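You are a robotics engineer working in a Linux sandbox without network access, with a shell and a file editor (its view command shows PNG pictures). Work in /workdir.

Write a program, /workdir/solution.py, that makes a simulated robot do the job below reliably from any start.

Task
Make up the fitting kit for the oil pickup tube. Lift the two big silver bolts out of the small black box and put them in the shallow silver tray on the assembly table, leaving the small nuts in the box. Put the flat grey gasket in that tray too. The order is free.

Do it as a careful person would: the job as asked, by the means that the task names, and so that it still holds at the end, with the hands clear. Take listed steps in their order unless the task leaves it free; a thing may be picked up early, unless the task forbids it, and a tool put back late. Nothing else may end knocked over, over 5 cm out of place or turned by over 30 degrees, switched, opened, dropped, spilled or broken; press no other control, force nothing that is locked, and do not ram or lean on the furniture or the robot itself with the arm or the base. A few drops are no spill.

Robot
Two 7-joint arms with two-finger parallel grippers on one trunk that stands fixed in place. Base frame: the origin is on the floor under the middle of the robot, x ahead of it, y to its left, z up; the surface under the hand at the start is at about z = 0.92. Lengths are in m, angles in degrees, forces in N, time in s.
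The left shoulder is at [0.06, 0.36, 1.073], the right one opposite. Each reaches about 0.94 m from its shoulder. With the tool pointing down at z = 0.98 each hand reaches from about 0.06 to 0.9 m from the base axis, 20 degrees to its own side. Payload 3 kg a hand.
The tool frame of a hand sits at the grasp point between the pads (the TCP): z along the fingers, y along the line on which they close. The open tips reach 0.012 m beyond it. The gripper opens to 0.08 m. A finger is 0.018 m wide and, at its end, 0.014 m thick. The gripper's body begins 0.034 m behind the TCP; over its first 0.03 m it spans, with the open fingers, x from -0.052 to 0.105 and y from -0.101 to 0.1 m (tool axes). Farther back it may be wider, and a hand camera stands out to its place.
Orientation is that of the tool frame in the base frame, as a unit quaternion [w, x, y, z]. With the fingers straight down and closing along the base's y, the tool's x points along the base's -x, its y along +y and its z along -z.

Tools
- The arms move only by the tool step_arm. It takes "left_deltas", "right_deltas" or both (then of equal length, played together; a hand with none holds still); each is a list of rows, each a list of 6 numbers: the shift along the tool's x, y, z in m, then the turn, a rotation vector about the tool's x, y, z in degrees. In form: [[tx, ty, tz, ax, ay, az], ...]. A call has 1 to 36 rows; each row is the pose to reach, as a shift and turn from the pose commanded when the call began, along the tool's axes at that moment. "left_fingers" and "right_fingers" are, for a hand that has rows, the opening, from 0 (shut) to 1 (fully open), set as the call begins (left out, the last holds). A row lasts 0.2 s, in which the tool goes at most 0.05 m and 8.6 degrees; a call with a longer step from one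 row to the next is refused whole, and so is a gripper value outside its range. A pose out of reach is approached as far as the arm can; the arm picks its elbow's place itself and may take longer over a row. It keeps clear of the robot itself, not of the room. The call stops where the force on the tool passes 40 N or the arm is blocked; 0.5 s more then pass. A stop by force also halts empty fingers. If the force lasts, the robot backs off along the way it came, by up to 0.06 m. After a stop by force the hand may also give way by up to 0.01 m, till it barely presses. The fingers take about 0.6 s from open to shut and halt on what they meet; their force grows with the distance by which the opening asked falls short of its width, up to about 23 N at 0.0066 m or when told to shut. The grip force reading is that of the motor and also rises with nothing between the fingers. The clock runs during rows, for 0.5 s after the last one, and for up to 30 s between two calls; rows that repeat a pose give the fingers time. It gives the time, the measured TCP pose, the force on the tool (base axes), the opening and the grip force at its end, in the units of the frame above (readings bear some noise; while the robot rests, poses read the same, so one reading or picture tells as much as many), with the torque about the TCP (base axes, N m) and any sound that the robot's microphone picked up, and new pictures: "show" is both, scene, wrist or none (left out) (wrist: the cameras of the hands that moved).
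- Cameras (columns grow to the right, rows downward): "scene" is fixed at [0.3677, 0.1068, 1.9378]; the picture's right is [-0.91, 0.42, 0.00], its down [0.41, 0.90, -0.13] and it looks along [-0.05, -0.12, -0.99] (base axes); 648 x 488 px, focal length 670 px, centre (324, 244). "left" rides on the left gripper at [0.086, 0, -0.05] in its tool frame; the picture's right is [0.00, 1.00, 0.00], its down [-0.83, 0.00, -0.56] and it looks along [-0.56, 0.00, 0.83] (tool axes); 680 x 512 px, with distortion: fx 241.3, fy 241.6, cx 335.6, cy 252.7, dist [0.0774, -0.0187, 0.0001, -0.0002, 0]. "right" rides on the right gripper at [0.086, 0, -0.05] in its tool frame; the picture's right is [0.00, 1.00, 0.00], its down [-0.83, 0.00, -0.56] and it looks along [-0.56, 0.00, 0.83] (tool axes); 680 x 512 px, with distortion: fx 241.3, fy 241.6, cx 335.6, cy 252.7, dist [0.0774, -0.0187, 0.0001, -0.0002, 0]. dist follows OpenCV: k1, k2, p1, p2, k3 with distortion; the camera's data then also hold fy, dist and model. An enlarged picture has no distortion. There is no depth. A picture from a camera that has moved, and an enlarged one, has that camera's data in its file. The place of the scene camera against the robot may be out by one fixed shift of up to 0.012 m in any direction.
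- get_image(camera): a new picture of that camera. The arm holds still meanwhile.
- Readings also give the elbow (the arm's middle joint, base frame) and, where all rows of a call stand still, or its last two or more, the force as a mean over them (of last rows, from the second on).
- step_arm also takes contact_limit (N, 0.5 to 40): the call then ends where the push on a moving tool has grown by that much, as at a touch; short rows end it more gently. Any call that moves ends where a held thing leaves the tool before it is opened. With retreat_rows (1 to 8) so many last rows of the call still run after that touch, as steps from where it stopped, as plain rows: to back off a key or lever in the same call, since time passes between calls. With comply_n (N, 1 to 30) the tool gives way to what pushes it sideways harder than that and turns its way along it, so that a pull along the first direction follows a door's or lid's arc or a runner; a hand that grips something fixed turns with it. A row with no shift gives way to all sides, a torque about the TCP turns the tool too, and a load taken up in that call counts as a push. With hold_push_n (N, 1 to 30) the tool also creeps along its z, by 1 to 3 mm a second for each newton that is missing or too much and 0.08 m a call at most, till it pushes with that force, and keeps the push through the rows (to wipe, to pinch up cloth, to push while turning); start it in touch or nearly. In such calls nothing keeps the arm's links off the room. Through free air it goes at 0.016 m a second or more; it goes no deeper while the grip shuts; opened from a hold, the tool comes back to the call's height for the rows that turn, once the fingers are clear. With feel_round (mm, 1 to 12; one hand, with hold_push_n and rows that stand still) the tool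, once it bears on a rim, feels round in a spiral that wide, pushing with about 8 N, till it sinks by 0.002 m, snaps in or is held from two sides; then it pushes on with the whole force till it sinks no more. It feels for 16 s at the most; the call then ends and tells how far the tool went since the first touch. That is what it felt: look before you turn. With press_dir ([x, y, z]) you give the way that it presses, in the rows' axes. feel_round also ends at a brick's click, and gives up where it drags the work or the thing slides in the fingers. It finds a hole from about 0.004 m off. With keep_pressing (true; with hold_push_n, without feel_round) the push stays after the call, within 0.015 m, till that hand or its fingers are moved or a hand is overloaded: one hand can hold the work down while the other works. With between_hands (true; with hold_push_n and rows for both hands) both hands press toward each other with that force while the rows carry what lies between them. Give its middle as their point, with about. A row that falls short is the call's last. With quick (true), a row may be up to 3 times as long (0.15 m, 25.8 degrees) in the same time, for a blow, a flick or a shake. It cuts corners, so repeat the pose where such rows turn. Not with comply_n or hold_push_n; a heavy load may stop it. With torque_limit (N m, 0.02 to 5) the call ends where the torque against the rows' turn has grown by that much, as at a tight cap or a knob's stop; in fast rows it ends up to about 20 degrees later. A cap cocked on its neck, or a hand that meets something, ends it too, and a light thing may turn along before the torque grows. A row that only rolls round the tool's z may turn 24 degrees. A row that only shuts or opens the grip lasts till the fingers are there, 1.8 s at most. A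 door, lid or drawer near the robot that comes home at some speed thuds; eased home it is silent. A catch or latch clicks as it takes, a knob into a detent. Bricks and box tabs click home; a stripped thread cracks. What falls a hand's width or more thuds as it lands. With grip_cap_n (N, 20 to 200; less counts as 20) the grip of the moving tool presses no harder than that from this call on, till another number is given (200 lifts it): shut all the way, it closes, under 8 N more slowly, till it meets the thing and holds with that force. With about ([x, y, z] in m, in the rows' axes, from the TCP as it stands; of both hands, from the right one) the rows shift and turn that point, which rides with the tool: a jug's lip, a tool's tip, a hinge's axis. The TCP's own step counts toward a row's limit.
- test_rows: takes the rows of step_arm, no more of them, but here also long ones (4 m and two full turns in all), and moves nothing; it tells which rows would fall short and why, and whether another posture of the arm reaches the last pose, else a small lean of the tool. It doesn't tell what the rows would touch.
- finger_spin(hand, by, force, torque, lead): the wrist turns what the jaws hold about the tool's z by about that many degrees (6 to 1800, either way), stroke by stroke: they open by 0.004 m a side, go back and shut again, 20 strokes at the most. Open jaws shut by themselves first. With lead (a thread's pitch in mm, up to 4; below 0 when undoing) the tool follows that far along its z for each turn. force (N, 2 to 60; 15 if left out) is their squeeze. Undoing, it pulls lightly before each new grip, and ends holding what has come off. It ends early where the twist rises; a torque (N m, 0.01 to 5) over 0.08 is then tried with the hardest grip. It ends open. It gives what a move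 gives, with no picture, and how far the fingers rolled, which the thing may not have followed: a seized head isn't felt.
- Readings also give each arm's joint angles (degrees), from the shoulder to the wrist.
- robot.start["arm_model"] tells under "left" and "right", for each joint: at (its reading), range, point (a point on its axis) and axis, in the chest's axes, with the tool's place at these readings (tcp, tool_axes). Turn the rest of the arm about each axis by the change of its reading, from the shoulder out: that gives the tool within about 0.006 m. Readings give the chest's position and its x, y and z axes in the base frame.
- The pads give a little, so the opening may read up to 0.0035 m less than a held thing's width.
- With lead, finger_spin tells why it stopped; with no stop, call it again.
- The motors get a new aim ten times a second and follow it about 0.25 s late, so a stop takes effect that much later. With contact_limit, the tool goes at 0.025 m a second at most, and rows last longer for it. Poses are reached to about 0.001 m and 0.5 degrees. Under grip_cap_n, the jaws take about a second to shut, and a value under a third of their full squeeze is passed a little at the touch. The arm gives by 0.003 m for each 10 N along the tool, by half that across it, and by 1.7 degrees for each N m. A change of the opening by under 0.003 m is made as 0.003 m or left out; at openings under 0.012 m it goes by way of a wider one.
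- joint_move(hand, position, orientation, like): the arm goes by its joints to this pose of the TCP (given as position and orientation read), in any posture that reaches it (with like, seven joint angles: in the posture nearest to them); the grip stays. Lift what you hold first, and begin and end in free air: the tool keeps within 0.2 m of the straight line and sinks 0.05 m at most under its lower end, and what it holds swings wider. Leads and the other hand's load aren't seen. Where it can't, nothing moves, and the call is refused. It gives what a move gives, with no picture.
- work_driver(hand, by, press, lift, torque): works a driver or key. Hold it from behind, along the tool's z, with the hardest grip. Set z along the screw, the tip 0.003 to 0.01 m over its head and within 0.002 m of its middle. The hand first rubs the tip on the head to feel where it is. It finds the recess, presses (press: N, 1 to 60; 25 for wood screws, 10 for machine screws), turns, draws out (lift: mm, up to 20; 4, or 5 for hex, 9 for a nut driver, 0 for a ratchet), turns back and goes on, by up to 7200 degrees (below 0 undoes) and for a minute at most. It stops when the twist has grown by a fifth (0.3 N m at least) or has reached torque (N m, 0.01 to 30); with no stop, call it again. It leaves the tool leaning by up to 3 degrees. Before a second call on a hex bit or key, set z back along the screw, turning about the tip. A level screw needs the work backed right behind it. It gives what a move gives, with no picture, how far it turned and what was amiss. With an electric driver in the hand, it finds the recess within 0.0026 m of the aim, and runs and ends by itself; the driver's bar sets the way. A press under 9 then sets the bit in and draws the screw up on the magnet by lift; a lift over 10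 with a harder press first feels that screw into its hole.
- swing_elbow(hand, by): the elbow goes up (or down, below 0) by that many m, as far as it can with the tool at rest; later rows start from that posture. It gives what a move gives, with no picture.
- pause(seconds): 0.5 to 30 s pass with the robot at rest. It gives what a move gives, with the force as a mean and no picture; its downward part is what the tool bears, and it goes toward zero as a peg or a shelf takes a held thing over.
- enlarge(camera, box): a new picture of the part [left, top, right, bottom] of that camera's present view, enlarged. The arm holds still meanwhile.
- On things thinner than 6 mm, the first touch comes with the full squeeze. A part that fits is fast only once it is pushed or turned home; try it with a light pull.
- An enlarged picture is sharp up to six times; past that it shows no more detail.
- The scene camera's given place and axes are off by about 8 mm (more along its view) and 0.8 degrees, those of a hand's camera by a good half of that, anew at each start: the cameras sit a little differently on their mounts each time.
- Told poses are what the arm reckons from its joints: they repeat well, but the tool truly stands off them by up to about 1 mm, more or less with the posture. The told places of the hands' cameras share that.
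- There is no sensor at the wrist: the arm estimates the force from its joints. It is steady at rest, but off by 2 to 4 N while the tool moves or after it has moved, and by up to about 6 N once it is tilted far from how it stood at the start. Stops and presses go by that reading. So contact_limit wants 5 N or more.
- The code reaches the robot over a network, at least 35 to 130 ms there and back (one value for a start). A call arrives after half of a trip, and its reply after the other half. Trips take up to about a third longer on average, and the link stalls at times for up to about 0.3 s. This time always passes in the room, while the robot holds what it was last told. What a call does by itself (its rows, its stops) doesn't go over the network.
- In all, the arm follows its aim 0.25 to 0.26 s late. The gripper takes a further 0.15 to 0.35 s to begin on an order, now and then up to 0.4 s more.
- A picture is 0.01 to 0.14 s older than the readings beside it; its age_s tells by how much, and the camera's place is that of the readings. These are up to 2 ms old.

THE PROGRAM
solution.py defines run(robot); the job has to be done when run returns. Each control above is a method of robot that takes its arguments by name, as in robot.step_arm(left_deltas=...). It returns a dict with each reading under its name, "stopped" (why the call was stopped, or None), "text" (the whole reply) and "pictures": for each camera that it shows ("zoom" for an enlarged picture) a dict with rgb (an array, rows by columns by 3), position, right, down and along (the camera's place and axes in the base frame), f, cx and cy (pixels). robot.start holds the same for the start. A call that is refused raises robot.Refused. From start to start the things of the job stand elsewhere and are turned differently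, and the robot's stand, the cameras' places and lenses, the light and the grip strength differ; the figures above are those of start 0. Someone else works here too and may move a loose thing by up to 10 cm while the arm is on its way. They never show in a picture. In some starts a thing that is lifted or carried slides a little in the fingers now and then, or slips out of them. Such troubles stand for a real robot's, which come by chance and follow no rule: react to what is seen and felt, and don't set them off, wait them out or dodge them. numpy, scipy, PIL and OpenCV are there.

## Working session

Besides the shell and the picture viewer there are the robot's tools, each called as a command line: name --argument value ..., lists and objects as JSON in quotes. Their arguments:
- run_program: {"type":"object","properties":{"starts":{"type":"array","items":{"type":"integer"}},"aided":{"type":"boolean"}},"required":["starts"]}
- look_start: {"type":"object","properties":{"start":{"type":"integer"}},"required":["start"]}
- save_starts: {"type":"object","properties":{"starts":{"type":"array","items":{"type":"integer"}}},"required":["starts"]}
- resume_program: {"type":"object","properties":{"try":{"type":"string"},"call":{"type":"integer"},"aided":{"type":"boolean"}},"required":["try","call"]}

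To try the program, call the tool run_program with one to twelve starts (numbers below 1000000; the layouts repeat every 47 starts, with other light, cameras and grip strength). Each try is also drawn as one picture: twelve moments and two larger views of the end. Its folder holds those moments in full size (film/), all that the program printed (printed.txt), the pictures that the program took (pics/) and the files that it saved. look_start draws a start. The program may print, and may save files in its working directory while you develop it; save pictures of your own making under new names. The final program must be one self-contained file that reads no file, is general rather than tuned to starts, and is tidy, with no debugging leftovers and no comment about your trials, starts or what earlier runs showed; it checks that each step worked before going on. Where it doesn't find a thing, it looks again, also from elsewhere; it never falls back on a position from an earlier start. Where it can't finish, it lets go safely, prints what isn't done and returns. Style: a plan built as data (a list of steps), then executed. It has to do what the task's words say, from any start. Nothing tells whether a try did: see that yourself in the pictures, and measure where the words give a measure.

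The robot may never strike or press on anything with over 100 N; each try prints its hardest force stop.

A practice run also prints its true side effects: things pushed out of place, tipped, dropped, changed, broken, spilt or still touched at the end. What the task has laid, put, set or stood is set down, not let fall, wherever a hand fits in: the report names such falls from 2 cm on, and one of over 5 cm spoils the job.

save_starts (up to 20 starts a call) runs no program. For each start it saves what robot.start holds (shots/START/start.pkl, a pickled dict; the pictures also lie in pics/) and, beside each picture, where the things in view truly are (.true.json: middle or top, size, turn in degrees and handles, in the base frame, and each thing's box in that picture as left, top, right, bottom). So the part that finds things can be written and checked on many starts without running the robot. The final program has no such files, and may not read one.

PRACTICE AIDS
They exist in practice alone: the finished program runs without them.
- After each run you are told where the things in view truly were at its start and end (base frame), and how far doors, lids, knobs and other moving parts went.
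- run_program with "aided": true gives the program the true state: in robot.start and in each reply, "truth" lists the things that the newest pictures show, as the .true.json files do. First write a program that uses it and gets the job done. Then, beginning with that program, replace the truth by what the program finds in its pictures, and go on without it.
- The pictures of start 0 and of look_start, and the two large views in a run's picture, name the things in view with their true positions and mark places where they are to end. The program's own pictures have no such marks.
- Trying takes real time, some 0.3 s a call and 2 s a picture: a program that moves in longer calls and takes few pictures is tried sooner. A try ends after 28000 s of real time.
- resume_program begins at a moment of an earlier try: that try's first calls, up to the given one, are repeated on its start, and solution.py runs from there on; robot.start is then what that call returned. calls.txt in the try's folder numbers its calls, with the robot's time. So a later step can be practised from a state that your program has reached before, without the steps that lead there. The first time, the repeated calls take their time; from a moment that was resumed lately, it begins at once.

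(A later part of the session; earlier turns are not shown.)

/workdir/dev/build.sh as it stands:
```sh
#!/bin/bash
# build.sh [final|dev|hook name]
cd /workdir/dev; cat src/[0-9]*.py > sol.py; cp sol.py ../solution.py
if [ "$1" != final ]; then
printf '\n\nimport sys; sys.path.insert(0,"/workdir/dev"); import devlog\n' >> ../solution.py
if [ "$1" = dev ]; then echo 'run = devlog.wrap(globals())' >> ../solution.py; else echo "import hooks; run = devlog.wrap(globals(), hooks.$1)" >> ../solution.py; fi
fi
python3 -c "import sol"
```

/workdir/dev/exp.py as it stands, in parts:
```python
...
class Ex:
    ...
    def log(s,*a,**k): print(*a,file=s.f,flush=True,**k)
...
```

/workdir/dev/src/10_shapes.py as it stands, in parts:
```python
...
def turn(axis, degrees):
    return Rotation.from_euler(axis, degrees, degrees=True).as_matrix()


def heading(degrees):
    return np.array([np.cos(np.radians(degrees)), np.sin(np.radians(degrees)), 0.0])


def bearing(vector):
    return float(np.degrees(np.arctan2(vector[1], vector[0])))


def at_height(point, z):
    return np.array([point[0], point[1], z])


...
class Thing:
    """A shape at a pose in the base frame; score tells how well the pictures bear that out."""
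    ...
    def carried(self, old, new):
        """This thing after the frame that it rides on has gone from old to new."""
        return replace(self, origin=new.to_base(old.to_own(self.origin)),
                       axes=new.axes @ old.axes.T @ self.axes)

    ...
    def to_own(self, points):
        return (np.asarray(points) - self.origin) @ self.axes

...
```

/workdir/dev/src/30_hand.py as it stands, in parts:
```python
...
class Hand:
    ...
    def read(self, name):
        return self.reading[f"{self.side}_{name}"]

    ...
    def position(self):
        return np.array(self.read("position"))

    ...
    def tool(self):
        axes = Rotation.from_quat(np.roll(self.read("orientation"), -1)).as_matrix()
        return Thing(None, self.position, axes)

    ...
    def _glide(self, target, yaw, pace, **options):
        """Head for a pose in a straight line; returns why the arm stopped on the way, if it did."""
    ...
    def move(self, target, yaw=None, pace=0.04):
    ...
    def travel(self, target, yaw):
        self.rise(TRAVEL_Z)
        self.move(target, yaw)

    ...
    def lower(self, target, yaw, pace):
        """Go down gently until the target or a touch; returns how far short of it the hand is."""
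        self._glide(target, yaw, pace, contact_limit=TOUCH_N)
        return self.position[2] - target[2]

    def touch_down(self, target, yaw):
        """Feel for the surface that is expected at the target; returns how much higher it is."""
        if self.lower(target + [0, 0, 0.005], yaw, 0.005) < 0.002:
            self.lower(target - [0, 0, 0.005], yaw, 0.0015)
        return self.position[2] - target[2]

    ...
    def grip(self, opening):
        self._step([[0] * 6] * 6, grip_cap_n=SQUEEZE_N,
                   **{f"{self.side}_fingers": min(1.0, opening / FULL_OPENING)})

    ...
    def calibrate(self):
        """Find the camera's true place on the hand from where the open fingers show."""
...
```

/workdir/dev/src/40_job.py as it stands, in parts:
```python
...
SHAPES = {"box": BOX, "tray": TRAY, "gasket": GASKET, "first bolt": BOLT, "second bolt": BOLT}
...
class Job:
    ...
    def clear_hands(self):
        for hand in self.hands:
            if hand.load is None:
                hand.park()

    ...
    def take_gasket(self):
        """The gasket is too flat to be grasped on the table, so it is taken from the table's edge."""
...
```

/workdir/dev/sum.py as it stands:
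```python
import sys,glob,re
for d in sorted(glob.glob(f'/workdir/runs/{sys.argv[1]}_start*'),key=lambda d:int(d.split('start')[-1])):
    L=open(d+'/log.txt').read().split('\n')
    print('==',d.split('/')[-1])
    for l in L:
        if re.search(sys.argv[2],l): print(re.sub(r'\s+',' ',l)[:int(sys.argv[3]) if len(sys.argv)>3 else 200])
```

```bash
cd /workdir/dev && cat > wid.py <<'E'
import sys,glob,re
for d in sorted(glob.glob(f'/workdir/runs/{sys.argv[1]}_start*')):
    o=[];off=None
    for l in open(d+'/log.txt'):
        m=re.search(r'overhang_stance \w+ \[([-\d.]+),([-\d.]+),.*= \[ *([-\d.]+) +([-\d.]+)',l)
        if m: a=list(map(float,m.groups()));off=((a[0]-a[2])**2+(a[1]-a[3])**2)**.5
        m=re.search(r'^\d+ ([\d.]+) [lr] .* w ([\d.]+) ([\d.]+)',l)
        if m:
            t,w,f=map(float,m.groups())
            if f>8 and w>.005: o.append(f'{w*1000:.1f}')
            elif o: print(d[14:],f'off {off*1000:.1f}' if float(o[0])>20 else 'bolt',*o,'LOST' if 'left the tool' in l else '');o=[]
E
python3 wid.py '01[45]' | grep -v bolt; python3 wid.py '015' | grep bolt | cut -c1-110; head -c 2500 ../runs/013_start0/printed.txt; cat exp3.py
```

```text
014_start25 off 22.9 37.0 37.0 37.0 37.0 37.0 37.0 37.0 37.0 
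014_start35 off 26.3 36.4 36.4 36.4 36.4 36.4 36.4 36.4 36.2 
014_start5 off 28.1 36.1 36.1 35.9 36.1 35.9 34.7 34.7 34.7 
015_start1 off 27.5 36.1 36.1 36.1 36.1 36.1 36.1 36.1 36.1 36.1 36.1 
015_start12 off 26.2 36.0 36.0 36.0 36.0 33.3 33.3 33.3 33.3 33.3 
015_start19 off 29.7 35.1 35.1 35.1 35.1 34.4 34.4 34.4 34.4 34.4 
015_start27 off 26.6 36.5 36.5 36.5 36.5 36.5 36.5 LOST
015_start27 off 27.3 36.4 36.4 36.4 36.4 36.4 36.4 34.8 34.8 34.8 34.3 LOST
015_start27 off 24.9 36.6 36.6 36.6 36.6 36.6 36.6 36.6 35.9 34.9 34.9 34.9 34.9 34.9 34.9 34.9 34.9 34.9 34.9 34.4 34.4 34.4 32.4 32.4 32.4 32.4 32.4 32.4 32.3 LOST
015_start28 off 27.8 36.6 36.6 36.6 35.8 34.9 LOST
015_start28 off 26.5 36.7 36.7 36.7 36.7 36.7 36.7 36.7 36.7 36.7 36.7 
015_start31 off 25.6 36.4 36.4 36.4 36.4 36.4 36.4 36.4 36.4 36.4 
015_start8 off 28.1 36.3 36.3 36.3 36.3 36.3 36.3 36.3 36.3 36.3 
015_start9 off 27.8 36.5 36.5 36.5 36.5 36.5 36.5 36.5 36.5 36.5 
015_start1 bolt 11.5 11.3 11.3 11.3 11.3 11.3 11.3 11.3 11.3 
015_start1 bolt 11.5 11.5 11.3 11.3 11.3 11.3 11.3 11.3 11.3 
015_start12 bolt 11.5 11.5 11.5 11.5 11.5 11.5 11.5 11.5 11.5 
015_start12 bolt 11.2 11.2 11.2 11.2 11.2 11.2 11.2 11.2 11.2 
015_start19 bolt 11.3 11.3 11.3 11.3 11.3 11.3 11.3 11.3 11.3 
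015_start19 bolt 11.3 11.2 11.1 11.1 10.8 10.8 10.8 10.8 10.8 
015_start27 bolt 11.4 11.4 11.4 11.4 11.4 11.4 11.4 11.4 11.4 11.4 10.7 10.7 10.7 10.7 10.6 10.6 10.6 
015_start27 bolt 11.4 11.4 11.3 11.3 11.3 11.3 11.3 11.3 
015_start28 bolt 11.4 11.4 11.4 11.4 11.4 11.2 11.2 11.2 11.2 
015_start28 bolt 11.5 11.5 11.5 11.5 11.5 11.5 11.5 11.5 11.5 
015_start31 bolt 11.2 11.2 11.2 11.2 10.9 10.9 10.9 10.9 10.9 
015_start31 bolt 11.2 11.2 11.2 11.2 11.2 11.2 11.2 11.2 11.2 
015_start8 bolt 11.4 11.4 11.4 11.4 11.4 11.4 11.4 11.4 11.4 
015_start8 bolt 11.7 11.7 11.7 11.7 11.7 11.7 11.7 11.7 11.7 
015_start9 bolt 11.5 11.5 11.5 11.5 11.5 11.5 11.5 11.5 11.5 
015_start9 bolt 11.3 11.3 11.3 11.3 11.3 11.3 11.3 11.3 11.3 
import os
from exp import *
class X(Ex):
    def goto(s,p,axes,n=None,**k):
        h=s.h;t=h.tool;d=np.r_[(p-t.origin)@t.axes,Rotation.from_matrix(t.axes.T@axes).as_rotvec(degrees=True)]
        n=n or int(max(np.linalg.norm(d[:3])/0.02,np.linalg.norm(d[3:])/8))+1
        h._step(np.outer(np.arange(1,n+1)/n,d).tolist(),**k)
    def held(s): return s.h.read('finger_force')>1 and s.h.read('grip_width')>0.025
    def see(s,reach=0.03):
        h=s.h
        s.goto(at_height(s.th.origin,0.97),pointing_down(h.yaw),right_fingers=0.05/0.08)
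        s.th=scan([h.look(s.th.origin,0.05+reach)],Thing(GASKET,at_height(s.th.origin,TABLE_Z),np.eye(3)),s.th.origin,reach,2)[0]
        return s.th.origin.copy(),(s.th.yaw+70)%180-70
    def pinch(s,rep,pitch=3,dyaw=5,asks=(40.5,35),push=0.001,dx=0):
        h=s.h;p,yaw=s.see()
        s.ax0=pointing_down(yaw+dyaw*(-1)**rep);s.ax=ax=s.ax0@turn('y',pitch);s.p=p
        s.q=q=at_height(p+heading(yaw)*dx,TABLE_Z+0.0088*abs(np.sin(np.radians(pitch))))-ax@[0,0,TIP]
        s.goto(q+[0,0,0.005],ax,right_fingers=0.6)
        s.goto(q-[0,0,0.004],ax,5,contact_limit=7);s.dz=h.position[2]-q[2]
        if push: s.rel([0,0,-push],2)
        for a in asks:
            h.grip(a/1000)
            if h.reading['stopped']: s.log('F' if '40 N' in h.reading['stopped'] else 'L',end='')
        return s.held()
    def get(s,**k):
        for rep in range(8):
            if not s.pinch(rep,**k): s.log('m',end='');continue
            s.rel([0,0,0.005],3)
            if s.held(): s.log('H',end=' ');return True
            s.log('n',end='')
    def pose(s,pitch=0,depth=0.012):
        t=s.h.tool
        return s.inhand(Thing(GASKET,t.to_base([0,0,depth]),t.axes@turn('y',pitch)@np.diag([-1.,1,-1])),0.055)
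    def rock(s,a):
        ax=s.ax0@turn('y',a)
        s.goto(at_height(s.p,TABLE_Z+s.dz+0.001+0.0088*abs(np.sin(np.radians(a))))-ax@[0,0,TIP],ax,10)
    def shake(s,n=4):
        for i in range(n):
            s.h._step([[0.02*np.sin(t),0.02*(np.cos(t)-1),0,0,0,15*np.sin(t)] for t in np.linspace(0,4*np.pi,31)[1:]])
            if not s.held(): s.log(f'lost in shake {i}',end=' ');return
        s.log('survived',end=' ')
    def back(s):
        if s.held(): s.goto(s.q+[0,0,0.005],s.ax);s.goto(s.q-[0,0,0.001],s.ax,4,contact_limit=7)
        s.h.grip(0.048);s.log('')
```

```bash
cd /workdir/dev && cat > hooks.py <<'E'
import numpy as np,types
def ns(G): return types.SimpleNamespace(**G)
def truth_things(g,T):
    o={}
    for t in T:
        n=t['name']
        if n=='parts tray': 
            k='tray' if t['size'][0]>.15 else 'box'
            o[k]=g.Thing(g.SHAPES[k],g.at_height(t['centre'],.92),g.turn('z',t['yaw']),1.)
        if n=='flange gasket': o['gasket']=g.Thing(g.GASKET,g.at_height(t['centre'],.92),g.turn('z',t['yaw']),1.)
    return o
def quick(G):
    g=ns(G)
    def survey(s):
        s.hands[0].calibrate();s.clear_hands()
        s.known.update(truth_things(g,s.robot.start['truth']+s.robot.get_image(camera='scene')['truth']))
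    return survey
def shake(G,log):
    g=ns(G);J=g.Job;G['PERCH']=0.001
    def inhand(s,tag):
        T=s.robot.get_image(camera='right')['truth']
        for t in T:
            if t['name']=='flange gasket': log('EXP',tag,'w',s.hand.read('grip_width'),'own',np.round(s.hand.tool.to_own(t['centre'])*1000,1),'dyaw',round((t['yaw']-s.hand.yaw+90)%180-90),'tilt',t['tilt'],t['centre'])
    def grasp(s,name,st):
        h=s.hand;th=s.known[name]
        h.move(g.at_height(st.position,h.position[2]-.004),st.yaw,pace=.004)
        h.lower(st.position,st.yaw,.005)
        inward=g.heading(g.bearing(th.origin-st.position))
        h.lower(st.position+.012*inward,st.yaw,.0015);log('EXP touch',h.position,h.read('ft_force'),'box',s.known['box'].origin)
        h.move(h.position-.001*inward);log('EXP back',h.position,h.read('ft_force'))
        h.grip(0.);h.load=th.carried(h.tool,g.BASE);inhand(s,'grip');s.home=h.position,h.yaw
    J.grasp=grasp
    def test(s):
        h=s.hand;s.take_gasket();p=h.position+[0,.06,.005];y=h.yaw;w=h.read('grip_width')
        try:
            for i in range(30):
                h.move(p+[0,.1*(i%2),.03+.06*(i%4==3)],y+60*(i%2),pace=.025)
                if abs(h.read('grip_width')-w)>.00015 or i%10==9: inhand(s,f'move {i} t {h.reading["time_s"]}');w=h.read('grip_width')
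        except g.Setback as e:
            log('EXP lost',i,h.reading['time_s'],h.position);h.move(h.position+[0,0,.15]);inhand(s,'lost');return
        q,y=s.home
        h.move(q+[0,-.002,.03],y)
        for i in range(1,12):
            h.lower(q-[0,.0015*i,0.0005],y,.004);h.load=None;h.grip(.048);s.robot.pause(seconds=1);h.grip(0.)
            log('EXP perch',h.position,h.read('grip_width'))
            if i in (1,3) or not h.gripping: inhand(s,'perch')
            if not h.gripping: break
    G['PLAN'][:]=[('s',quick(G),()),('t',test,())]
E
./build.sh shake
```

```text
(no output)
```

run_program --starts '[27,28,8,12]' --aided true

```text
start 27: the program ran to its end; ended at 72 s after 44 calls; force stops 0; side effects: flange gasket was let fall 3 cm into its place; picture: runs/016_start27/film.png
truly, at the start (base frame, m): flange bolt middle [0.415, -0.08, 0.947], turned -90.0 degrees; parts tray middle [0.462, -0.225, 0.935], turned 134.0 degrees; flange bolt middle [0.365, -0.02, 0.947], turned -90.0 degrees; flange gasket middle [0.627, -0.25, 0.921], turned -94.0 degrees; nut middle [0.355, -0.085, 0.928], turned -90.0 degrees; nut middle [0.425, -0.015, 0.928], turned -90.0 degrees; nut middle [0.39, -0.05, 0.928], turned -90.0 degrees; parts tray middle [0.39, -0.05, 0.947], turned -90.0 degrees; seal bag middle [0.731, 0.044, 0.923], turned -90.0 degrees; empty plastic bag middle [0.706, -0.038, 0.925], its own corners [[0.661, 0.008, 0.938], [0.637, -0.02, 0.923], [0.746, -0.094, 0.92], [0.775, -0.056, 0.922]], 71% lying open
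truly, at the end (base frame, m): flange bolt middle [0.415, -0.08, 0.947], turned -90.0 degrees; parts tray middle [0.462, -0.225, 0.935], turned 134.0 degrees; flange bolt middle [0.365, -0.02, 0.947], turned -90.0 degrees; flange gasket middle [0.631, -0.145, 0.921], turned -97.0 degrees; nut middle [0.355, -0.085, 0.928], turned -90.0 degrees; nut middle [0.425, -0.015, 0.928], turned -90.0 degrees; nut middle [0.39, -0.05, 0.928], turned -90.0 degrees; empty plastic bag middle [0.706, -0.038, 0.925], its own corners [[0.661, 0.008, 0.938], [0.637, -0.02, 0.923], [0.746, -0.094, 0.92], [0.775, -0.056, 0.922]], 71% lying open; oil pickup tube middle [0.845, -0.123, 0.938], turned -90.0 degrees; parts tray middle [0.39, -0.05, 0.947], turned -90.0 degrees; seal bag middle [0.731, 0.044, 0.923], turned -90.0 degrees; long flange bolt middle [0.928, -0.199, 0.945], turned -56.0 degrees; long flange bolt middle [0.929, -0.183, 0.945], turned -67.0 degrees; long flange bolt middle [0.93, -0.167, 0.945], turned -81.0 degrees; sponge middle [0.585, 0.45, 0.936]; long flange bolt middle [0.929, -0.152, 0.945], turned -76.0 degrees

start 28: the program ran to its end; ended at 161 s after 97 calls; force stops 0; side effects: tube gasket was dropped, not set down; flange gasket was let fall 5 cm into its place; picture: runs/016_start28/film.png
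truly, at the start (base frame, m): flange bolt middle [0.465, -0.03, 0.947], turned -90.0 degrees; parts tray middle [0.608, 0.192, 0.935], turned 44.0 degrees; flange bolt middle [0.415, 0.03, 0.947], turned -90.0 degrees; flange gasket middle [0.696, -0.201, 0.921], turned -179.0 degrees; nut middle [0.405, -0.035, 0.928], turned -90.0 degrees; nut middle [0.475, 0.035, 0.928], turned -90.0 degrees; nut middle [0.44, 0.0, 0.928], turned -90.0 degrees; parts tray middle [0.44, 0.0, 0.947], turned -90.0 degrees; sponge middle [0.635, 0.5, 0.936]; dead blow mallet middle [0.834, 0.433, 0.951], turned -89.0 degrees; seal bag middle [0.781, 0.094, 0.923], turned -90.0 degrees; piston middle [0.72, 0.62, 0.972], turned -70.0 degrees; lid middle [1.035, 0.293, 1.118], turned -115.0 degrees; empty plastic bag middle [0.756, 0.012, 0.925], its own corners [[0.711, 0.058, 0.938], [0.687, 0.03, 0.923], [0.796, -0.044, 0.92], [0.825, -0.006, 0.922]], 71% lying open
truly, at the end (base frame, m): flange bolt middle [0.465, -0.03, 0.947], turned -90.0 degrees; parts tray middle [0.608, 0.192, 0.935], turned 44.0 degrees; flange bolt middle [0.415, 0.03, 0.947], turned -90.0 degrees; flange gasket middle [0.704, -0.11, 0.921], turned 27.0 degrees; nut middle [0.405, -0.035, 0.928], turned -90.0 degrees; nut middle [0.475, 0.035, 0.928], turned -90.0 degrees; nut middle [0.44, 0.0, 0.928], turned -90.0 degrees; empty plastic bag middle [0.756, 0.012, 0.925], its own corners [[0.711, 0.058, 0.938], [0.687, 0.03, 0.923], [0.796, -0.044, 0.92], [0.825, -0.006, 0.922]], 71% lying open; oil pickup tube middle [0.895, -0.073, 0.938], turned -90.0 degrees; long flange bolt middle [0.978, -0.149, 0.945], turned -56.0 degrees; long flange bolt middle [0.979, -0.133, 0.945], turned -67.0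 degrees; long flange bolt middle [0.98, -0.117, 0.945], turned -81.0 degrees; long flange bolt middle [0.979, -0.102, 0.945], turned -76.0 degrees; long flange bolt middle [0.981, -0.084, 0.945], turned -37.0 degrees; long flange bolt middle [0.997, -0.121, 0.945], turned -47.0 degrees; seal bag middle [0.781, 0.094, 0.923], turned -90.0 degrees
t: the gasket is no longer where it was
t: the gasket is no longer where it was
t: the gasket is no longer where it was

start 8: the program ran to its end; ended at 184 s after 100 calls; force stops 0; side effects: tube gasket on the floor; tube gasket was dropped, not set down; flange gasket was let fall 91 cm into its place; picture: runs/016_start8/film.png
truly, at the start (base frame, m): flange bolt middle [0.465, -0.03, 0.947], turned -90.0 degrees; parts tray middle [0.544, -0.15, 0.935], turned 7.0 degrees; flange bolt middle [0.415, 0.03, 0.947], turned -90.0 degrees; flange gasket middle [0.768, -0.098, 0.921], turned -76.0 degrees; nut middle [0.405, -0.035, 0.928], turned -90.0 degrees; nut middle [0.475, 0.035, 0.928], turned -90.0 degrees; nut middle [0.44, 0.0, 0.928], turned -90.0 degrees; parts tray middle [0.44, 0.0, 0.947], turned -90.0 degrees; empty plastic bag middle [0.756, 0.012, 0.925], its own corners [[0.711, 0.058, 0.938], [0.687, 0.03, 0.923], [0.796, -0.044, 0.92], [0.825, -0.006, 0.922]], 71% lying open; seal bag middle [0.781, 0.094, 0.923], turned -90.0 degrees
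truly, at the end (base frame, m): flange bolt middle [0.465, -0.03, 0.947], turned -90.0 degrees; parts tray middle [0.544, -0.15, 0.935], turned 7.0 degrees; flange bolt middle [0.415, 0.03, 0.947], turned -90.0 degrees; flange gasket middle [0.769, -0.31, 0.001], turned 93.0 degrees; nut middle [0.405, -0.035, 0.928], turned -90.0 degrees; nut middle [0.475, 0.035, 0.928], turned -90.0 degrees; nut middle [0.44, 0.0, 0.928], turned -90.0 degrees; oil pickup tube middle [0.895, -0.073, 0.938], turned -90.0 degrees; long flange bolt middle [0.978, -0.149, 0.945], turned -56.0 degrees; long flange bolt middle [0.979, -0.133, 0.945], turned -67.0 degrees; long flange bolt middle [0.98, -0.117, 0.945], turned -81.0 degrees; long flange bolt middle [0.979, -0.102, 0.945], turned -76.0 degrees; flange bolt middle [1.013, -0.154, 0.939], turned -75.0 degrees; long flange bolt middle [0.997, -0.12, 0.945], turned -47.0 degrees; flange bolt middle [1.015, -0.138, 0.939], turned -85.0 degrees; empty plastic bag middle [0.756, 0.012, 0.925], its own corners [[0.711, 0.058, 0.938], [0.687, 0.03, 0.923], [0.796, -0.044, 0.92], [0.825, -0.006, 0.922]], 71% lying open

start 12: the program ran to its end; ended at 76 s after 43 calls; force stops 0; side effects: flange gasket was let fall 4 cm into its place; picture: runs/016_start12/film.png
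truly, at the start (base frame, m): flange bolt middle [0.415, 0.02, 0.947], turned -90.0 degrees; parts tray middle [0.545, 0.116, 0.935], turned -80.0 degrees; flange bolt middle [0.365, 0.08, 0.947], turned -90.0 degrees; flange gasket middle [0.722, -0.151, 0.921], turned 139.0 degrees; nut middle [0.355, 0.015, 0.928], turned -90.0 degrees; nut middle [0.425, 0.085, 0.928], turned -90.0 degrees; nut middle [0.39, 0.05, 0.928], turned -90.0 degrees; parts tray middle [0.39, 0.05, 0.947], turned -90.0 degrees; seal bag middle [0.731, 0.144, 0.923], turned -90.0 degrees; sponge middle [0.585, 0.55, 0.936]; empty plastic bag middle [0.706, 0.062, 0.925], its own corners [[0.661, 0.108, 0.938], [0.637, 0.08, 0.923], [0.746, 0.006, 0.92], [0.775, 0.044, 0.922]], 71% lying open; dead blow mallet middle [0.784, 0.483, 0.951], turned -89.0 degrees; oil pickup tube middle [0.845, -0.023, 0.938], turned -90.0 degrees
truly, at the end (base frame, m): flange bolt middle [0.415, 0.02, 0.947], turned -90.0 degrees; parts tray middle [0.545, 0.116, 0.935], turned -80.0 degrees; flange bolt middle [0.365, 0.08, 0.947], turned -90.0 degrees; flange gasket middle [0.672, 0.061, 0.921], turned 117.0 degrees; nut middle [0.355, 0.015, 0.928], turned -90.0 degrees; nut middle [0.425, 0.085, 0.928], turned -90.0 degrees; nut middle [0.39, 0.05, 0.928], turned -90.0 degrees; oil pickup tube middle [0.845, -0.023, 0.938], turned -90.0 degrees; empty plastic bag middle [0.698, 0.086, 0.926], its own corners [[0.65, 0.13, 0.939], [0.628, 0.102, 0.922], [0.739, 0.029, 0.924], [0.765, 0.068, 0.92]], 71% lying open; long flange bolt middle [0.929, -0.083, 0.945], turned -67.0 degrees; long flange bolt middle [0.928, -0.099, 0.945], turned -56.0 degrees; long flange bolt middle [0.93, -0.067,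 0.945], turned -81.0 degrees; long flange bolt middle [0.929, -0.052, 0.945], turned -76.0 degrees; long flange bolt middle [0.931, -0.034, 0.945], turned -37.0 degrees; long flange bolt middle [0.947, -0.071, 0.945], turned -47.0 degrees; long flange bolt middle [0.948, -0.054, 0.945], turned -32.0 degrees
```

```bash
cd /workdir/dev; python3 sum.py 016 'EXP|PRINT|left the tool' 170
```

```text
== 016_start8
EXP touch [ 0.7711 -0.2544 0.9208] [1.1, -2.8, -2.4] box [0.44 0. 0.92]
EXP back [ 0.7705 -0.2553 0.9211] [0.2, -1.1, -2.5]
EXP grip w 0.0369 own [18.1 -1. 0.5] dyaw 1 tilt 1 [0.77, -0.237, 0.921]
EXP move 9 t 97.4 w 0.0369 own [17.9 0.4 0.5] dyaw 0 tilt 1 [0.756, -0.055, 0.971]
EXP move 19 t 120.3 w 0.0369 own [18.4 -0.3 0.5] dyaw 0 tilt 1 [0.755, -0.055, 1.031]
EXP move 29 t 142.8 w 0.0369 own [17.8 -0.5 0.8] dyaw 0 tilt 1 [0.756, -0.056, 0.97]
EXP perch [ 0.7703 -0.2563 0.9213] 0.0369
EXP perch w 0.0369 own [17.3 -0.5 0.3] dyaw 0 tilt 0 [0.77, -0.239, 0.921]
EXP perch [ 0.7707 -0.2585 0.9214] 0.0366
EXP perch [ 0.7714 -0.2593 0.9203] 0.0369
EXP perch w 0.0369 own [17.3 -0.5 -0.7] dyaw -1 tilt 2 [0.771, -0.242, 0.921]
EXP perch [ 0.7706 -0.2613 0.9216] 0.0369
EXP perch [ 0.7705 -0.2628 0.9206] 0.0
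EXP perch w 0.0 own [-4.980e+01 -8.000e-01 9.195e+02] dyaw 4 tilt 180 [0.769, -0.31, 0.001]
== 016_start12
EXP touch [ 0.7244 -0.2086 0.9214] [0.0, -1.7, 0.4] box [0.39 0.05 0.92]
EXP back [ 0.7249 -0.2092 0.9213] [-0.5, 0.2, 1.1]
EXP grip w 0.0364 own [26. -0.8 0.2] dyaw 0 tilt 1 [0.721, -0.184, 0.921]
EXP move 1 t 62.0 w 0.035 own [31.6 0.5 1.3] dyaw -1 tilt 1 [0.696, -0.006, 0.971]
39 70.2 r 8 [0.7248, -0.0799, 0.9713] j7 79.2 F [-0.4, -1.0, 1.9] w 0.0189 0.0 stopped in row 4 (right hand): the held thing left the tool; the commanded pose is now the 
EXP lost 5 74.2 [ 0.7248 -0.0799 0.9713]
EXP lost w 0.0199 own [148.3 28.9 199.6] dyaw -4 tilt 0 [0.672, 0.061, 0.921]
== 016_start27
EXP touch [ 0.6305 -0.3051 0.9212] [-1.1, -0.7, 1.5] box [ 0.39 -0.05 0.92]
EXP back [ 0.6309 -0.3058 0.9213] [-1.4, 0.2, 1.9]
EXP grip w 0.0366 own [19.9 0.1 0.3] dyaw 0 tilt 1 [0.631, -0.286, 0.921]
EXP move 1 t 55.3 w 0.0356 own [18.8 0.7 3.7] dyaw 1 tilt 14 [0.614, -0.105, 0.969]
40 66.2 r 8 [0.6312, -0.2085, 0.972] j7 102.7 F [-0.1, 1.5, 2.0] w 0.0209 0.1 stopped in row 8 (right hand): the held thing left the tool; the commanded pose is now the m
EXP lost 6 70.2 [ 0.631 -0.2087 0.972 ]
EXP lost w 0.02 own [ 62.8 4.1 202. ] dyaw -11 tilt 0 [0.631, -0.145, 0.921]
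== 016_start28
PRINT t: the gasket is no longer where it was
PRINT t: the gasket is no longer where it was
PRINT t: the gasket is no longer where it was
EXP touch [ 0.7068 -0.2558 0.9215] [-0.3, 0.0, 0.8] box [0.44 0. 0.92]
EXP back [ 0.707 -0.2568 0.9214] [0.1, 1.0, 0.9]
EXP grip w 0.037 own [18.8 0.4 0.6] dyaw 0 tilt 1 [0.708, -0.238, 0.921]
EXP move 8 t 143.0 w 0.0362 own [22.8 -0.4 3.2] dyaw 1 tilt 9 [0.708, -0.145, 0.969]
EXP move 9 t 145.2 w 0.0362 own [23.1 0.1 3.3] dyaw 0 tilt 10 [0.688, -0.054, 0.968]
93 155.9 r 8 [0.7072, -0.1674, 0.9725] j7 108.6 F [0.7, 1.7, 1.4] w 0.0313 0.1 stopped in row 8 (right hand): the held thing left the tool; the commanded pose is now the 
EXP lost 14 159.9 [ 0.7072 -0.1677 0.9725]
EXP lost w 0.0199 own [ 56.6 -4.7 201.9] dyaw -61 tilt 180 [0.704, -0.11, 0.921]
```

```bash
cd /workdir/dev && f(){ sed -E 's/[BTX]\[[^ ]* ?//g; s/ +/ /g; s/stopped in row ([0-9]+).*/STOP\1/; s/merit 0.0000//g; s/open 0.0/o/g; s/ 0.9337//g; s/j7 [^ ]*//' | cut -c1-200; }; sed -n '10,75p' ../runs/016_start28/log.txt | grep -v 'overhang\| 1\.0[23]' | f; echo; grep -B6 'EXP touch' ../runs/016_start12/log.txt | f; echo;  sed -n '25,60p' ../runs/015_start31/log.txt | grep -v 'overhang\| 1\.0[23]' | f
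```

```text
 > table_edge [pic2 pic3] [ 0.696 -0.201 0.92 ] = [0.656,-0.2397,0.92]/-0/0:0.83 (2.5s)
 > slide_route right = [[ 0.696 -0.201] yaw -89 o38  [ 0.6941 -0.2089] yaw -0 o38  [ 0.6941 -0.2089] yaw -0 o38  [ 0.6939 -0.2389] yaw -0 o38 ] (1.9s)
11 22.9 r 4 [0.6963, -0.2006, 0.9747]  F [0.5, 0.4, 0.7] w 0.037 0.1 
12 PIC 4 right G[0.696,-0.201,0.921]/-179/0 
 > confirm gasket pic4 = True [0.6956,-0.2001,0.92]/-180/0:0.83 (0.2s)
13 25.4 r 8 c [0.6955, -0.2005, 0.9391]  F [-0.4, 1.1, 1.8] w 0.037 0.1 
14 27.4 r 7 c [0.6955, -0.2003, 0.934]  F [-0.4, 0.6, 1.6] w 0.037 0.1 STOP7
15 28.5 r 3 [0.6957, -0.2001, 0.9338]  F [-2.0, -0.1, 8.1] w 0.037 0.2 
16 31.5 r 12 [0.6946, -0.2082,]  F [-0.6, 1.5, 7.5] w 0.037 0.0 
17 32.3 r 1 [0.6947, -0.2083,]  F [1.2, 1.5, 7.9] w 0.037 0.1 
18 33.6 r 4 [0.6933, -0.2383, 0.9339]  F [-0.5, 4.0, 8.4] w 0.037 0.1 
23 42.8 r 4 [0.6929, -0.2569, 0.975]  F [-0.3, 1.0, 1.4] w 0.0499 0.0 
24 PIC 5 right G[0.701,-0.235,0.921]/-113/1 
 > confirm gasket pic5 = False [0.693,-0.2381,0.92]/-90/0:0.00 (0.1s)
PRINT t: the gasket is no longer where it was
26 47.4 r 12 [0.5768, -0.196, 1.2002]  F [-0.1, -1.0, 0.0] w 0.0499 0.0 
27 PIC 6 right G[0.701,-0.235,0.921]/-113/1 
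28 48.7 r 3 [0.5703, -0.0958, 1.1999]  F [-0.1, -0.5, 1.0] w 0.0499 0.1 
29 PIC 7 right G[0.701,-0.235,0.921]/-113/1 
 > table_edge [pic6 pic7] [ 0.693 -0.2381 0.92 ] = [0.653,-0.24,0.92]/-0/0:0.80 (1.9s)
32 56.9 r 4 [0.6927, -0.2568, 0.9748]  F [0.3, 0.3, 1.9] w 0.0499 0.2 
33 PIC 8 right G[0.701,-0.235,0.921]/-113/1 
 > confirm gasket pic8 = False [0.693,-0.2381,0.92]/-90/0:0.00 (0.1s)
PRINT t: the gasket is no longer where it was
35 61.4 r 12 [0.577, -0.1955, 1.2002]  F [1.2, 0.0, 0.3] w 0.0499 0.0 
36 PIC 9 right G[0.701,-0.235,0.921]/-113/1 
37 62.6 r 3 [0.5699, -0.0957, 1.2008]  F [-0.5, 0.2, 1.9] w 0.0499 0.0 
38 PIC 10 right G[0.701,-0.235,0.921]/-113/1 
 > table_edge [pic9 pic10] [ 0.693 -0.2381 0.92 ] = [0.653,-0.2398,0.92]/-0/0:0.79 (2.0s)
41 70.9 r 4 [0.693, -0.2564, 0.9754]  F [-0.8, 1.0, 2.6] w 0.0499 0.0 
42 PIC 11 right G[0.701,-0.235,0.921]/-113/1 
 > confirm gasket pic11 = False [0.693,-0.2381,0.92]/-90/0:0.00 (0.3s)
PRINT t: the gasket is no longer where it was
44 75.5 r 12 [0.576, -0.196, 1.1991]  F [0.6, 1.5, 0.5] w 0.0499 0.1 
45 PIC 12 right G[0.701,-0.235,0.921]/-113/1 
46 76.8 r 3 [0.5697, -0.0958, 1.2001]  F [-0.4, 0.2, 2.0] w 0.0499 0.1 
47 PIC 13 right G[0.701,-0.235,0.921]/-113/1 
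 > table_edge [pic12 pic13] [ 0.693 -0.2381 0.92 ] = [0.653,-0.24,0.92]/-0/0:0.79 (2.5s)
50 85.6 r 4 [0.6934, -0.2576, 0.9757]  F [-1.1, 0.2, 0.5] w 0.0499 0.1 
51 PIC 14 right G[0.701,-0.235,0.921]/-113/1 
 > confirm gasket pic14 = True [0.7007,-0.2338,0.92]/-113/0:0.61 (0.2s)

24 PIC 5 right G[0.721,-0.184,0.921]/97/0 
 > confirm gasket pic5 = True [0.7214,-0.1849,0.92]/97/0:0.68 (0.2s)
 > overhang_stance right [0.7214,-0.1849,0.92]/97/0:0.68 [0.7214,-0.1924,0.92]/0/0:0.74 = [ 0.7251 -0.2141 0.9215] yaw -83 o50 merit 0.0050 (0.0s)
25 47.0 r 3 [0.7246, -0.2134, 0.9711]  F [0.3, 1.0, 1.5] w 0.05 0.0 
26 49.6 r 10 c [0.7249, -0.2144, 0.9222]  F [-0.4, 0.6, 2.8] w 0.05 0.0 
27 51.9 r 9 c [0.7244, -0.2086, 0.9214]  F [0.0, -1.7, 0.4] w 0.05 0.0 STOP8
EXP touch [ 0.7244 -0.2086 0.9214] [0.0, -1.7, 0.4] box [0.39 0.05 0.92]

14 23.6 r 3 [0.4583, 0.0919, 1.2005]  F [-0.6, 0.4, 0.0] w 0.0801 0.1 
15 PIC 7 right G[0.656,0.013,0.921]/-79/0 
 > table_edge [pic6 pic7] [0.6561 0.0123 0.92 ] = [0.6161,-0.1944,0.92]/-1/0:0.48 (3.6s)
 > slide_route right = [[0.6561 0.0123] yaw 11 o38  [ 0.679 -0.159] yaw -1 o38  [ 0.679 -0.159] yaw -1 o38  [ 0.6787 -0.189] yaw -1 o38 ] (3.5s)
18 36.1 r 4 [0.6562, 0.0121, 0.9761]  F [1.0, 0.3, 0.2] w 0.037 0.0 
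19 PIC 8 right G[0.656,0.013,0.921]/-79/0 
 > confirm gasket pic8 = True [0.6559,0.0123,0.92]/101/0:0.81 (0.2s)
20 38.5 r 8 c [0.6558, 0.0122, 0.9383]  F [-0.1, 0.1, -0.2] w 0.037 0.1 
21 40.8 r 7 c [0.656, 0.0122,]  F [-1.1, -0.3, -0.6] w 0.037 0.0 STOP7
22 42.0 r 3 [0.6562, 0.0123, 0.9336]  F [-0.1, -0.7, 5.8] w 0.037 0.1 
23 47.0 r 22 [0.6789, -0.1573, 0.9336]  F [-0.9, 2.5, 6.4] w 0.0367 0.2 
24 47.8 r 1 [0.6794, -0.1591, 0.9335]  F [1.0, 1.8, 6.0] w 0.0372 1.2 
 > slide_route right = [[ 0.6792 -0.159] yaw -0 o38  [ 0.679 -0.159] yaw -1 o38  [ 0.679 -0.159] yaw -1 o38  [ 0.6787 -0.189] yaw -1 o38 ] (2.1s)
28 55.4 r 4 [0.6792, -0.1585, 0.9741]  F [-0.8, 0.4, -0.7] w 0.037 0.1 
29 PIC 9 right G[0.68,-0.139,0.921]/-89/0 
 > confirm gasket pic9 = False [0.6792,-0.159,0.92]/90/0:0.00 (0.3s)
PRINT put the gasket in the tray: the gasket is no longer where it was
31 58.4 r 3 [0.7107, -0.1488, 1.0909]  F [0.5, -0.3, -1.9] w 0.037 0.1 
32 PIC 10 right G[0.68,-0.139,0.921]/-89/0 
 > candidates gasket [pic10] [ 0.6792 -0.159 0.92 ] 0.075 = [[0.6799,-0.1398,0.92]/91/0:0.76 [0.6379,-0.1464,0.92]/105/0:0.21 [0.6876,-0.172,0.92]/116/0:0.16 [0.7124,-0.0901,0.92]/23/0:0.12] (0.3s)
 > inspect gasket [ 0.6792 -0.159 0.92 ] = [[0.6799,-0.1398,0.92]/91/0:0.76] (9.6s)
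33 60.6 r 6 [0.5458, -0.1166, 1.1985]  F [0.4, 0.5, -0.4] w 0.037 0.0 
34 PIC 11 right G[0.68,-0.139,0.921]/-89/0 
35 61.9 r 3 [0.5235, -0.0199, 1.201]  F [-0.1, 0.2, -0.6] w 0.037 0.2 
36 PIC 12 right G[0.68,-0.139,0.921]/-89/0 
 > table_edge [pic11 pic12] [ 0.6799 -0.1398 0.92 ] = [0.6399,-0.1934,0.92]/-1/0:0.56 (1.9s)
 > slide_route right = [[ 0.6799 -0.1398] yaw 1 o38  [ 0.679 -0.1578] yaw -1 o38  [ 0.679 -0.1578] yaw -1 o38  [ 0.6788 -0.1878] yaw -1 o38 ] (1.5s)
```

```bash
cd /workdir/dev && cat >> hooks.py <<'E'
def drag(G,log):
    g=ns(G)
    def test(s):
        h=s.hand;home=s.known['box'].origin+[.24,-.16,0]
        th=s.known['gasket'];h.travel(g.at_height(th.origin,1.03),0);k=0
        for mode,depth,pace in [('top',.004,.008),('top',.008,.008),('top',.004,.003),('top',.004,.02),('top',.002,.008),('win',.001,.008),('win',.003,.008),('win',0,.008)]:
          for rep in range(2):
            k+=1
            yaw=(th.yaw+90+90)%180-90
            h.move(g.at_height(th.origin,.96),yaw);h.grip(.038 if mode=='top' else .014)
            z=.92+g.TIP+(.0015 if mode=='top' else 0)
            dz=h.touch_down(g.at_height(th.origin,z),yaw);ride=th.carried(h.tool,g.BASE)
            if depth: h._glide(h.position-[0,0,depth],h.yaw,.002)
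            F=h.read('ft_force')
            h._glide(g.at_height(home+[.05*(-1)**k,.02*(-1)**k,0],h.position[2]),35*(-1)**k,pace)
            F2=h.read('ft_force');ex=ride.carried(g.BASE,h.tool)
            h._glide(g.at_height(h.position,.98),h.yaw,.015)
            th=truth_things(g,s.robot.get_image(camera='right')['truth'])['gasket']
            log('EXP',mode,depth,pace,'dz %.1f'%(dz*1000),F,F2,'err',np.round((th.origin-ex.origin)[:2]*1000,1),round((th.yaw-ex.yaw+90)%180-90))
    G['PLAN'][:]=[('s',quick(G),()),('t',test,())]
E
./build.sh drag
```

```text
(no output)
```

run_program --starts '[28,1]' --aided true

```text
start 28: the program ran to its end; ended at 210 s after 133 calls; force stops 0; side effects: none; picture: runs/017_start28/film.png
truly, at the start (base frame, m): flange bolt middle [0.465, -0.03, 0.947], turned -90.0 degrees; parts tray middle [0.608, 0.192, 0.935], turned 44.0 degrees; flange bolt middle [0.415, 0.03, 0.947], turned -90.0 degrees; flange gasket middle [0.696, -0.201, 0.921], turned -179.0 degrees; nut middle [0.405, -0.035, 0.928], turned -90.0 degrees; nut middle [0.475, 0.035, 0.928], turned -90.0 degrees; nut middle [0.44, 0.0, 0.928], turned -90.0 degrees; parts tray middle [0.44, 0.0, 0.947], turned -90.0 degrees; sponge middle [0.635, 0.5, 0.936]; dead blow mallet middle [0.834, 0.433, 0.951], turned -89.0 degrees; seal bag middle [0.781, 0.094, 0.923], turned -90.0 degrees; piston middle [0.72, 0.62, 0.972], turned -70.0 degrees; lid middle [1.035, 0.293, 1.118], turned -115.0 degrees; empty plastic bag middle [0.756, 0.012, 0.925], its own corners [[0.711, 0.058, 0.938], [0.687, 0.03, 0.923], [0.796, -0.044, 0.92], [0.825, -0.006, 0.922]], 71% lying open
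truly, at the end (base frame, m): flange bolt middle [0.465, -0.03, 0.947], turned -90.0 degrees; parts tray middle [0.608, 0.192, 0.935], turned 44.0 degrees; flange bolt middle [0.415, 0.03, 0.947], turned -90.0 degrees; flange gasket middle [0.718, -0.15, 0.921], turned -67.0 degrees; nut middle [0.405, -0.035, 0.928], turned -90.0 degrees; nut middle [0.475, 0.035, 0.928], turned -90.0 degrees; nut middle [0.44, 0.0, 0.928], turned -90.0 degrees; empty plastic bag middle [0.756, 0.012, 0.925], its own corners [[0.711, 0.058, 0.938], [0.687, 0.03, 0.923], [0.796, -0.044, 0.92], [0.825, -0.006, 0.922]], 71% lying open; oil pickup tube middle [0.895, -0.073, 0.938], turned -90.0 degrees; long flange bolt middle [0.978, -0.149, 0.945], turned -56.0 degrees; long flange bolt middle [0.979, -0.133, 0.945], turned -67.0 degrees; long flange bolt middle [0.98, -0.117, 0.945], turned -81.0 degrees; long flange bolt middle [0.979, -0.102, 0.945], turned -76.0 degrees; seal bag middle [0.781, 0.094, 0.923], turned -90.0 degrees; long flange bolt middle [0.981, -0.084, 0.945], turned -37.0 degrees; long flange bolt middle [0.997, -0.121, 0.945], turned -47.0 degrees

start 1: the program ran to its end; ended at 211 s after 133 calls; force stops 0; side effects: none; picture: runs/017_start1/film.png
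truly, at the start (base frame, m): flange bolt middle [0.415, -0.03, 0.947], turned -90.0 degrees; parts tray middle [0.561, 0.193, 0.935], turned 120.0 degrees; flange bolt middle [0.365, 0.03, 0.947], turned -90.0 degrees; flange gasket middle [0.671, -0.139, 0.921], turned 145.0 degrees; nut middle [0.355, -0.035, 0.928], turned -90.0 degrees; nut middle [0.39, 0.0, 0.928], turned -90.0 degrees; sponge middle [0.585, 0.5, 0.936]; parts tray middle [0.39, 0.0, 0.947], turned -90.0 degrees; empty plastic bag middle [0.706, 0.012, 0.925], its own corners [[0.661, 0.058, 0.938], [0.637, 0.03, 0.923], [0.746, -0.044, 0.92], [0.775, -0.006, 0.922]], 71% lying open; oil pickup tube middle [0.845, -0.073, 0.938], turned -90.0 degrees; dead blow mallet middle [0.784, 0.433, 0.951], turned -89.0 degrees; seal bag middle [0.731, 0.094, 0.923], turned -90.0 degrees; long flange bolt middle [0.928, -0.149, 0.945], turned -56.0 degrees; long flange bolt middle [0.929, -0.133, 0.945], turned -67.0 degrees; long flange bolt middle [0.93, -0.117, 0.945], turned -81.0 degrees
truly, at the end (base frame, m): flange bolt middle [0.415, -0.03, 0.947], turned -90.0 degrees; parts tray middle [0.561, 0.193, 0.935], turned 120.0 degrees; flange bolt middle [0.365, 0.03, 0.947], turned -90.0 degrees; flange gasket middle [0.667, -0.153, 0.921], turned 110.0 degrees; nut middle [0.355, -0.035, 0.928], turned -90.0 degrees; nut middle [0.39, 0.0, 0.928], turned -90.0 degrees; empty plastic bag middle [0.706, 0.012, 0.925], its own corners [[0.661, 0.058, 0.938], [0.637, 0.03, 0.923], [0.746, -0.044, 0.92], [0.775, -0.006, 0.922]], 71% lying open; oil pickup tube middle [0.845, -0.073, 0.938], turned -90.0 degrees; long flange bolt middle [0.928, -0.149, 0.945], turned -56.0 degrees; long flange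 bolt middle [0.929, -0.133, 0.945], turned -67.0 degrees; long flange bolt middle [0.93, -0.117, 0.945], turned -81.0 degrees; long flange bolt middle [0.929, -0.102, 0.945], turned -76.0 degrees; seal bag middle [0.731, 0.094, 0.923], turned -90.0 degrees; long flange bolt middle [0.931, -0.084, 0.945], turned -37.0 degrees; long flange bolt middle [0.947, -0.121, 0.945], turned -47.0 degrees; long flange bolt middle [0.948, -0.104, 0.945], turned -32.0 degrees
```

```bash
cd /workdir/dev; python3 sum.py 017 'EXP|PRINT|left the tool' 170
```

```text
== 017_start1
EXP top 0.004 0.008 dz 0.5 [-2.6, 1.5, 6.5] [1.6, 1.5, 6.2] err [ 6.6 -1. ] 11
EXP top 0.004 0.008 dz 0.9 [-3.4, -0.7, 7.1] [-3.6, -2.2, 10.3] err [-3.2 -7.5] -6
EXP top 0.008 0.008 dz 0.8 [-4.4, -1.5, 13.9] [3.7, 1.7, 10.8] err [ 0.5 -0.1] 0
EXP top 0.008 0.008 dz 0.6 [-3.2, -2.0, 14.0] [-4.2, -3.3, 15.0] err [ 0.2 -0.5] 0
EXP top 0.004 0.003 dz 0.6 [-1.9, 0.5, 7.5] [1.2, -0.7, 5.8] err [ 0.4 -1.1] 0
EXP top 0.004 0.003 dz 0.8 [-2.7, -1.0, 6.1] [-2.5, -1.5, 5.1] err [-0.5 0.1] 0
EXP top 0.004 0.02 dz 0.7 [-2.9, 0.2, 6.0] [2.6, 1.8, 4.6] err [7. 0.4] 9
EXP top 0.004 0.02 dz 0.6 [-0.3, 0.5, 5.7] [-2.6, -2.7, 8.4] err [-1.6 -5.3] -7
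EXP top 0.002 0.008 dz 0.7 [-1.1, 0.9, 3.7] [1.9, 0.5, 5.2] err [12.1 0.1] 12
EXP top 0.002 0.008 dz 0.8 [-2.8, -1.4, 3.3] [-3.8, 0.6, 3.8] err [ -8.2 -12.4] -13
EXP win 0.001 0.008 dz 2.1 [-0.7, -0.6, 0.7] [0.4, 0.3, 2.3] err [21.1 1.8] 18
EXP win 0.001 0.008 dz 2.0 [-1.1, -1.3, 1.1] [-1.3, -1.0, 0.7] err [-24. -23.2] -23
EXP win 0.003 0.008 dz 2.4 [-2.5, -0.4, 4.4] [1.1, 0.4, 6.6] err [ 2.4 -0.3] 4
EXP win 0.003 0.008 dz 2.2 [-0.6, -0.9, 4.7] [-2.6, 0.3, 7.6] err [-2.9 -8.3] -10
EXP win 0 0.008 dz 2.1 [-0.8, -1.2, 0.4] [-1.5, 0.3, -0.4] err [83.6 25.5] 52
EXP win 0 0.008 dz 2.2 [1.1, 0.6, 0.2] [-1.6, -1.9, -1.8] err [-12.9 -12.3] -15
== 017_start28
EXP top 0.004 0.008 dz 0.2 [-1.1, 0.6, 9.2] [4.4, 0.1, 7.5] err [ 3.6 -0.4] -7
EXP top 0.004 0.008 dz 0.4 [-2.4, -0.9, 9.7] [-3.7, -3.3, 12.8] err [-1.3 -8.4] -11
EXP top 0.008 0.008 dz 0.5 [-1.3, -1.4, 14.9] [5.2, 1.9, 12.2] err [ 0.5 -0. ] 2
EXP top 0.008 0.008 dz 0.4 [-2.4, -1.0, 16.9] [-6.6, -0.9, 16.9] err [ 0.9 -0.8] -1
EXP top 0.004 0.003 dz 0.2 [-2.3, -0.1, 8.2] [2.7, 1.6, 7.4] err [1.1 1.2] 1
EXP top 0.004 0.003 dz 0.1 [1.4, 0.7, 8.6] [-1.9, 0.1, 9.7] err [ 0.9 -1.5] 0
EXP top 0.004 0.02 dz 0.3 [-0.7, 0.6, 8.1] [2.9, 2.7, 7.5] err [9.3 0.1] 11
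EXP top 0.004 0.02 dz 0.3 [-1.9, 0.0, 9.5] [-3.3, -1.5, 11.2] err [-3.6 -5.5] -8
EXP top 0.002 0.008 dz 0.4 [-1.2, 0.4, 6.0] [3.0, 1.9, 6.5] err [12.9 -1.1] 14
EXP top 0.002 0.008 dz 0.2 [-0.7, -0.1, 5.6] [-0.1, -0.8, 5.4] err [-10.9 -15.1] -15
EXP win 0.001 0.008 dz 1.8 [2.1, 1.9, 4.4] [3.2, 1.0, 4.4] err [26.7 1.1] 22
EXP win 0.001 0.008 dz 1.8 [0.3, -0.1, 5.3] [-1.4, -0.2, 4.2] err [-25.5 -23. ] -23
EXP win 0.003 0.008 dz 1.7 [-0.4, 0.8, 8.0] [3.4, 1.3, 6.3] err [3.9 2. ] 8
EXP win 0.003 0.008 dz 1.8 [-1.9, -0.8, 7.9] [-2.6, -1.0, 10.5] err [-1.9 -3.7] -7
EXP win 0 0.008 dz 2.0 [0.1, 0.8, 1.8] [1.1, -0.6, 1.0] err [86.9 29. ] 56
EXP win 0 0.008 dz 1.9 [0.2, 1.1, 3.3] [-0.9, 0.1, 3.4] err [-11.2 -8.5] -12
```

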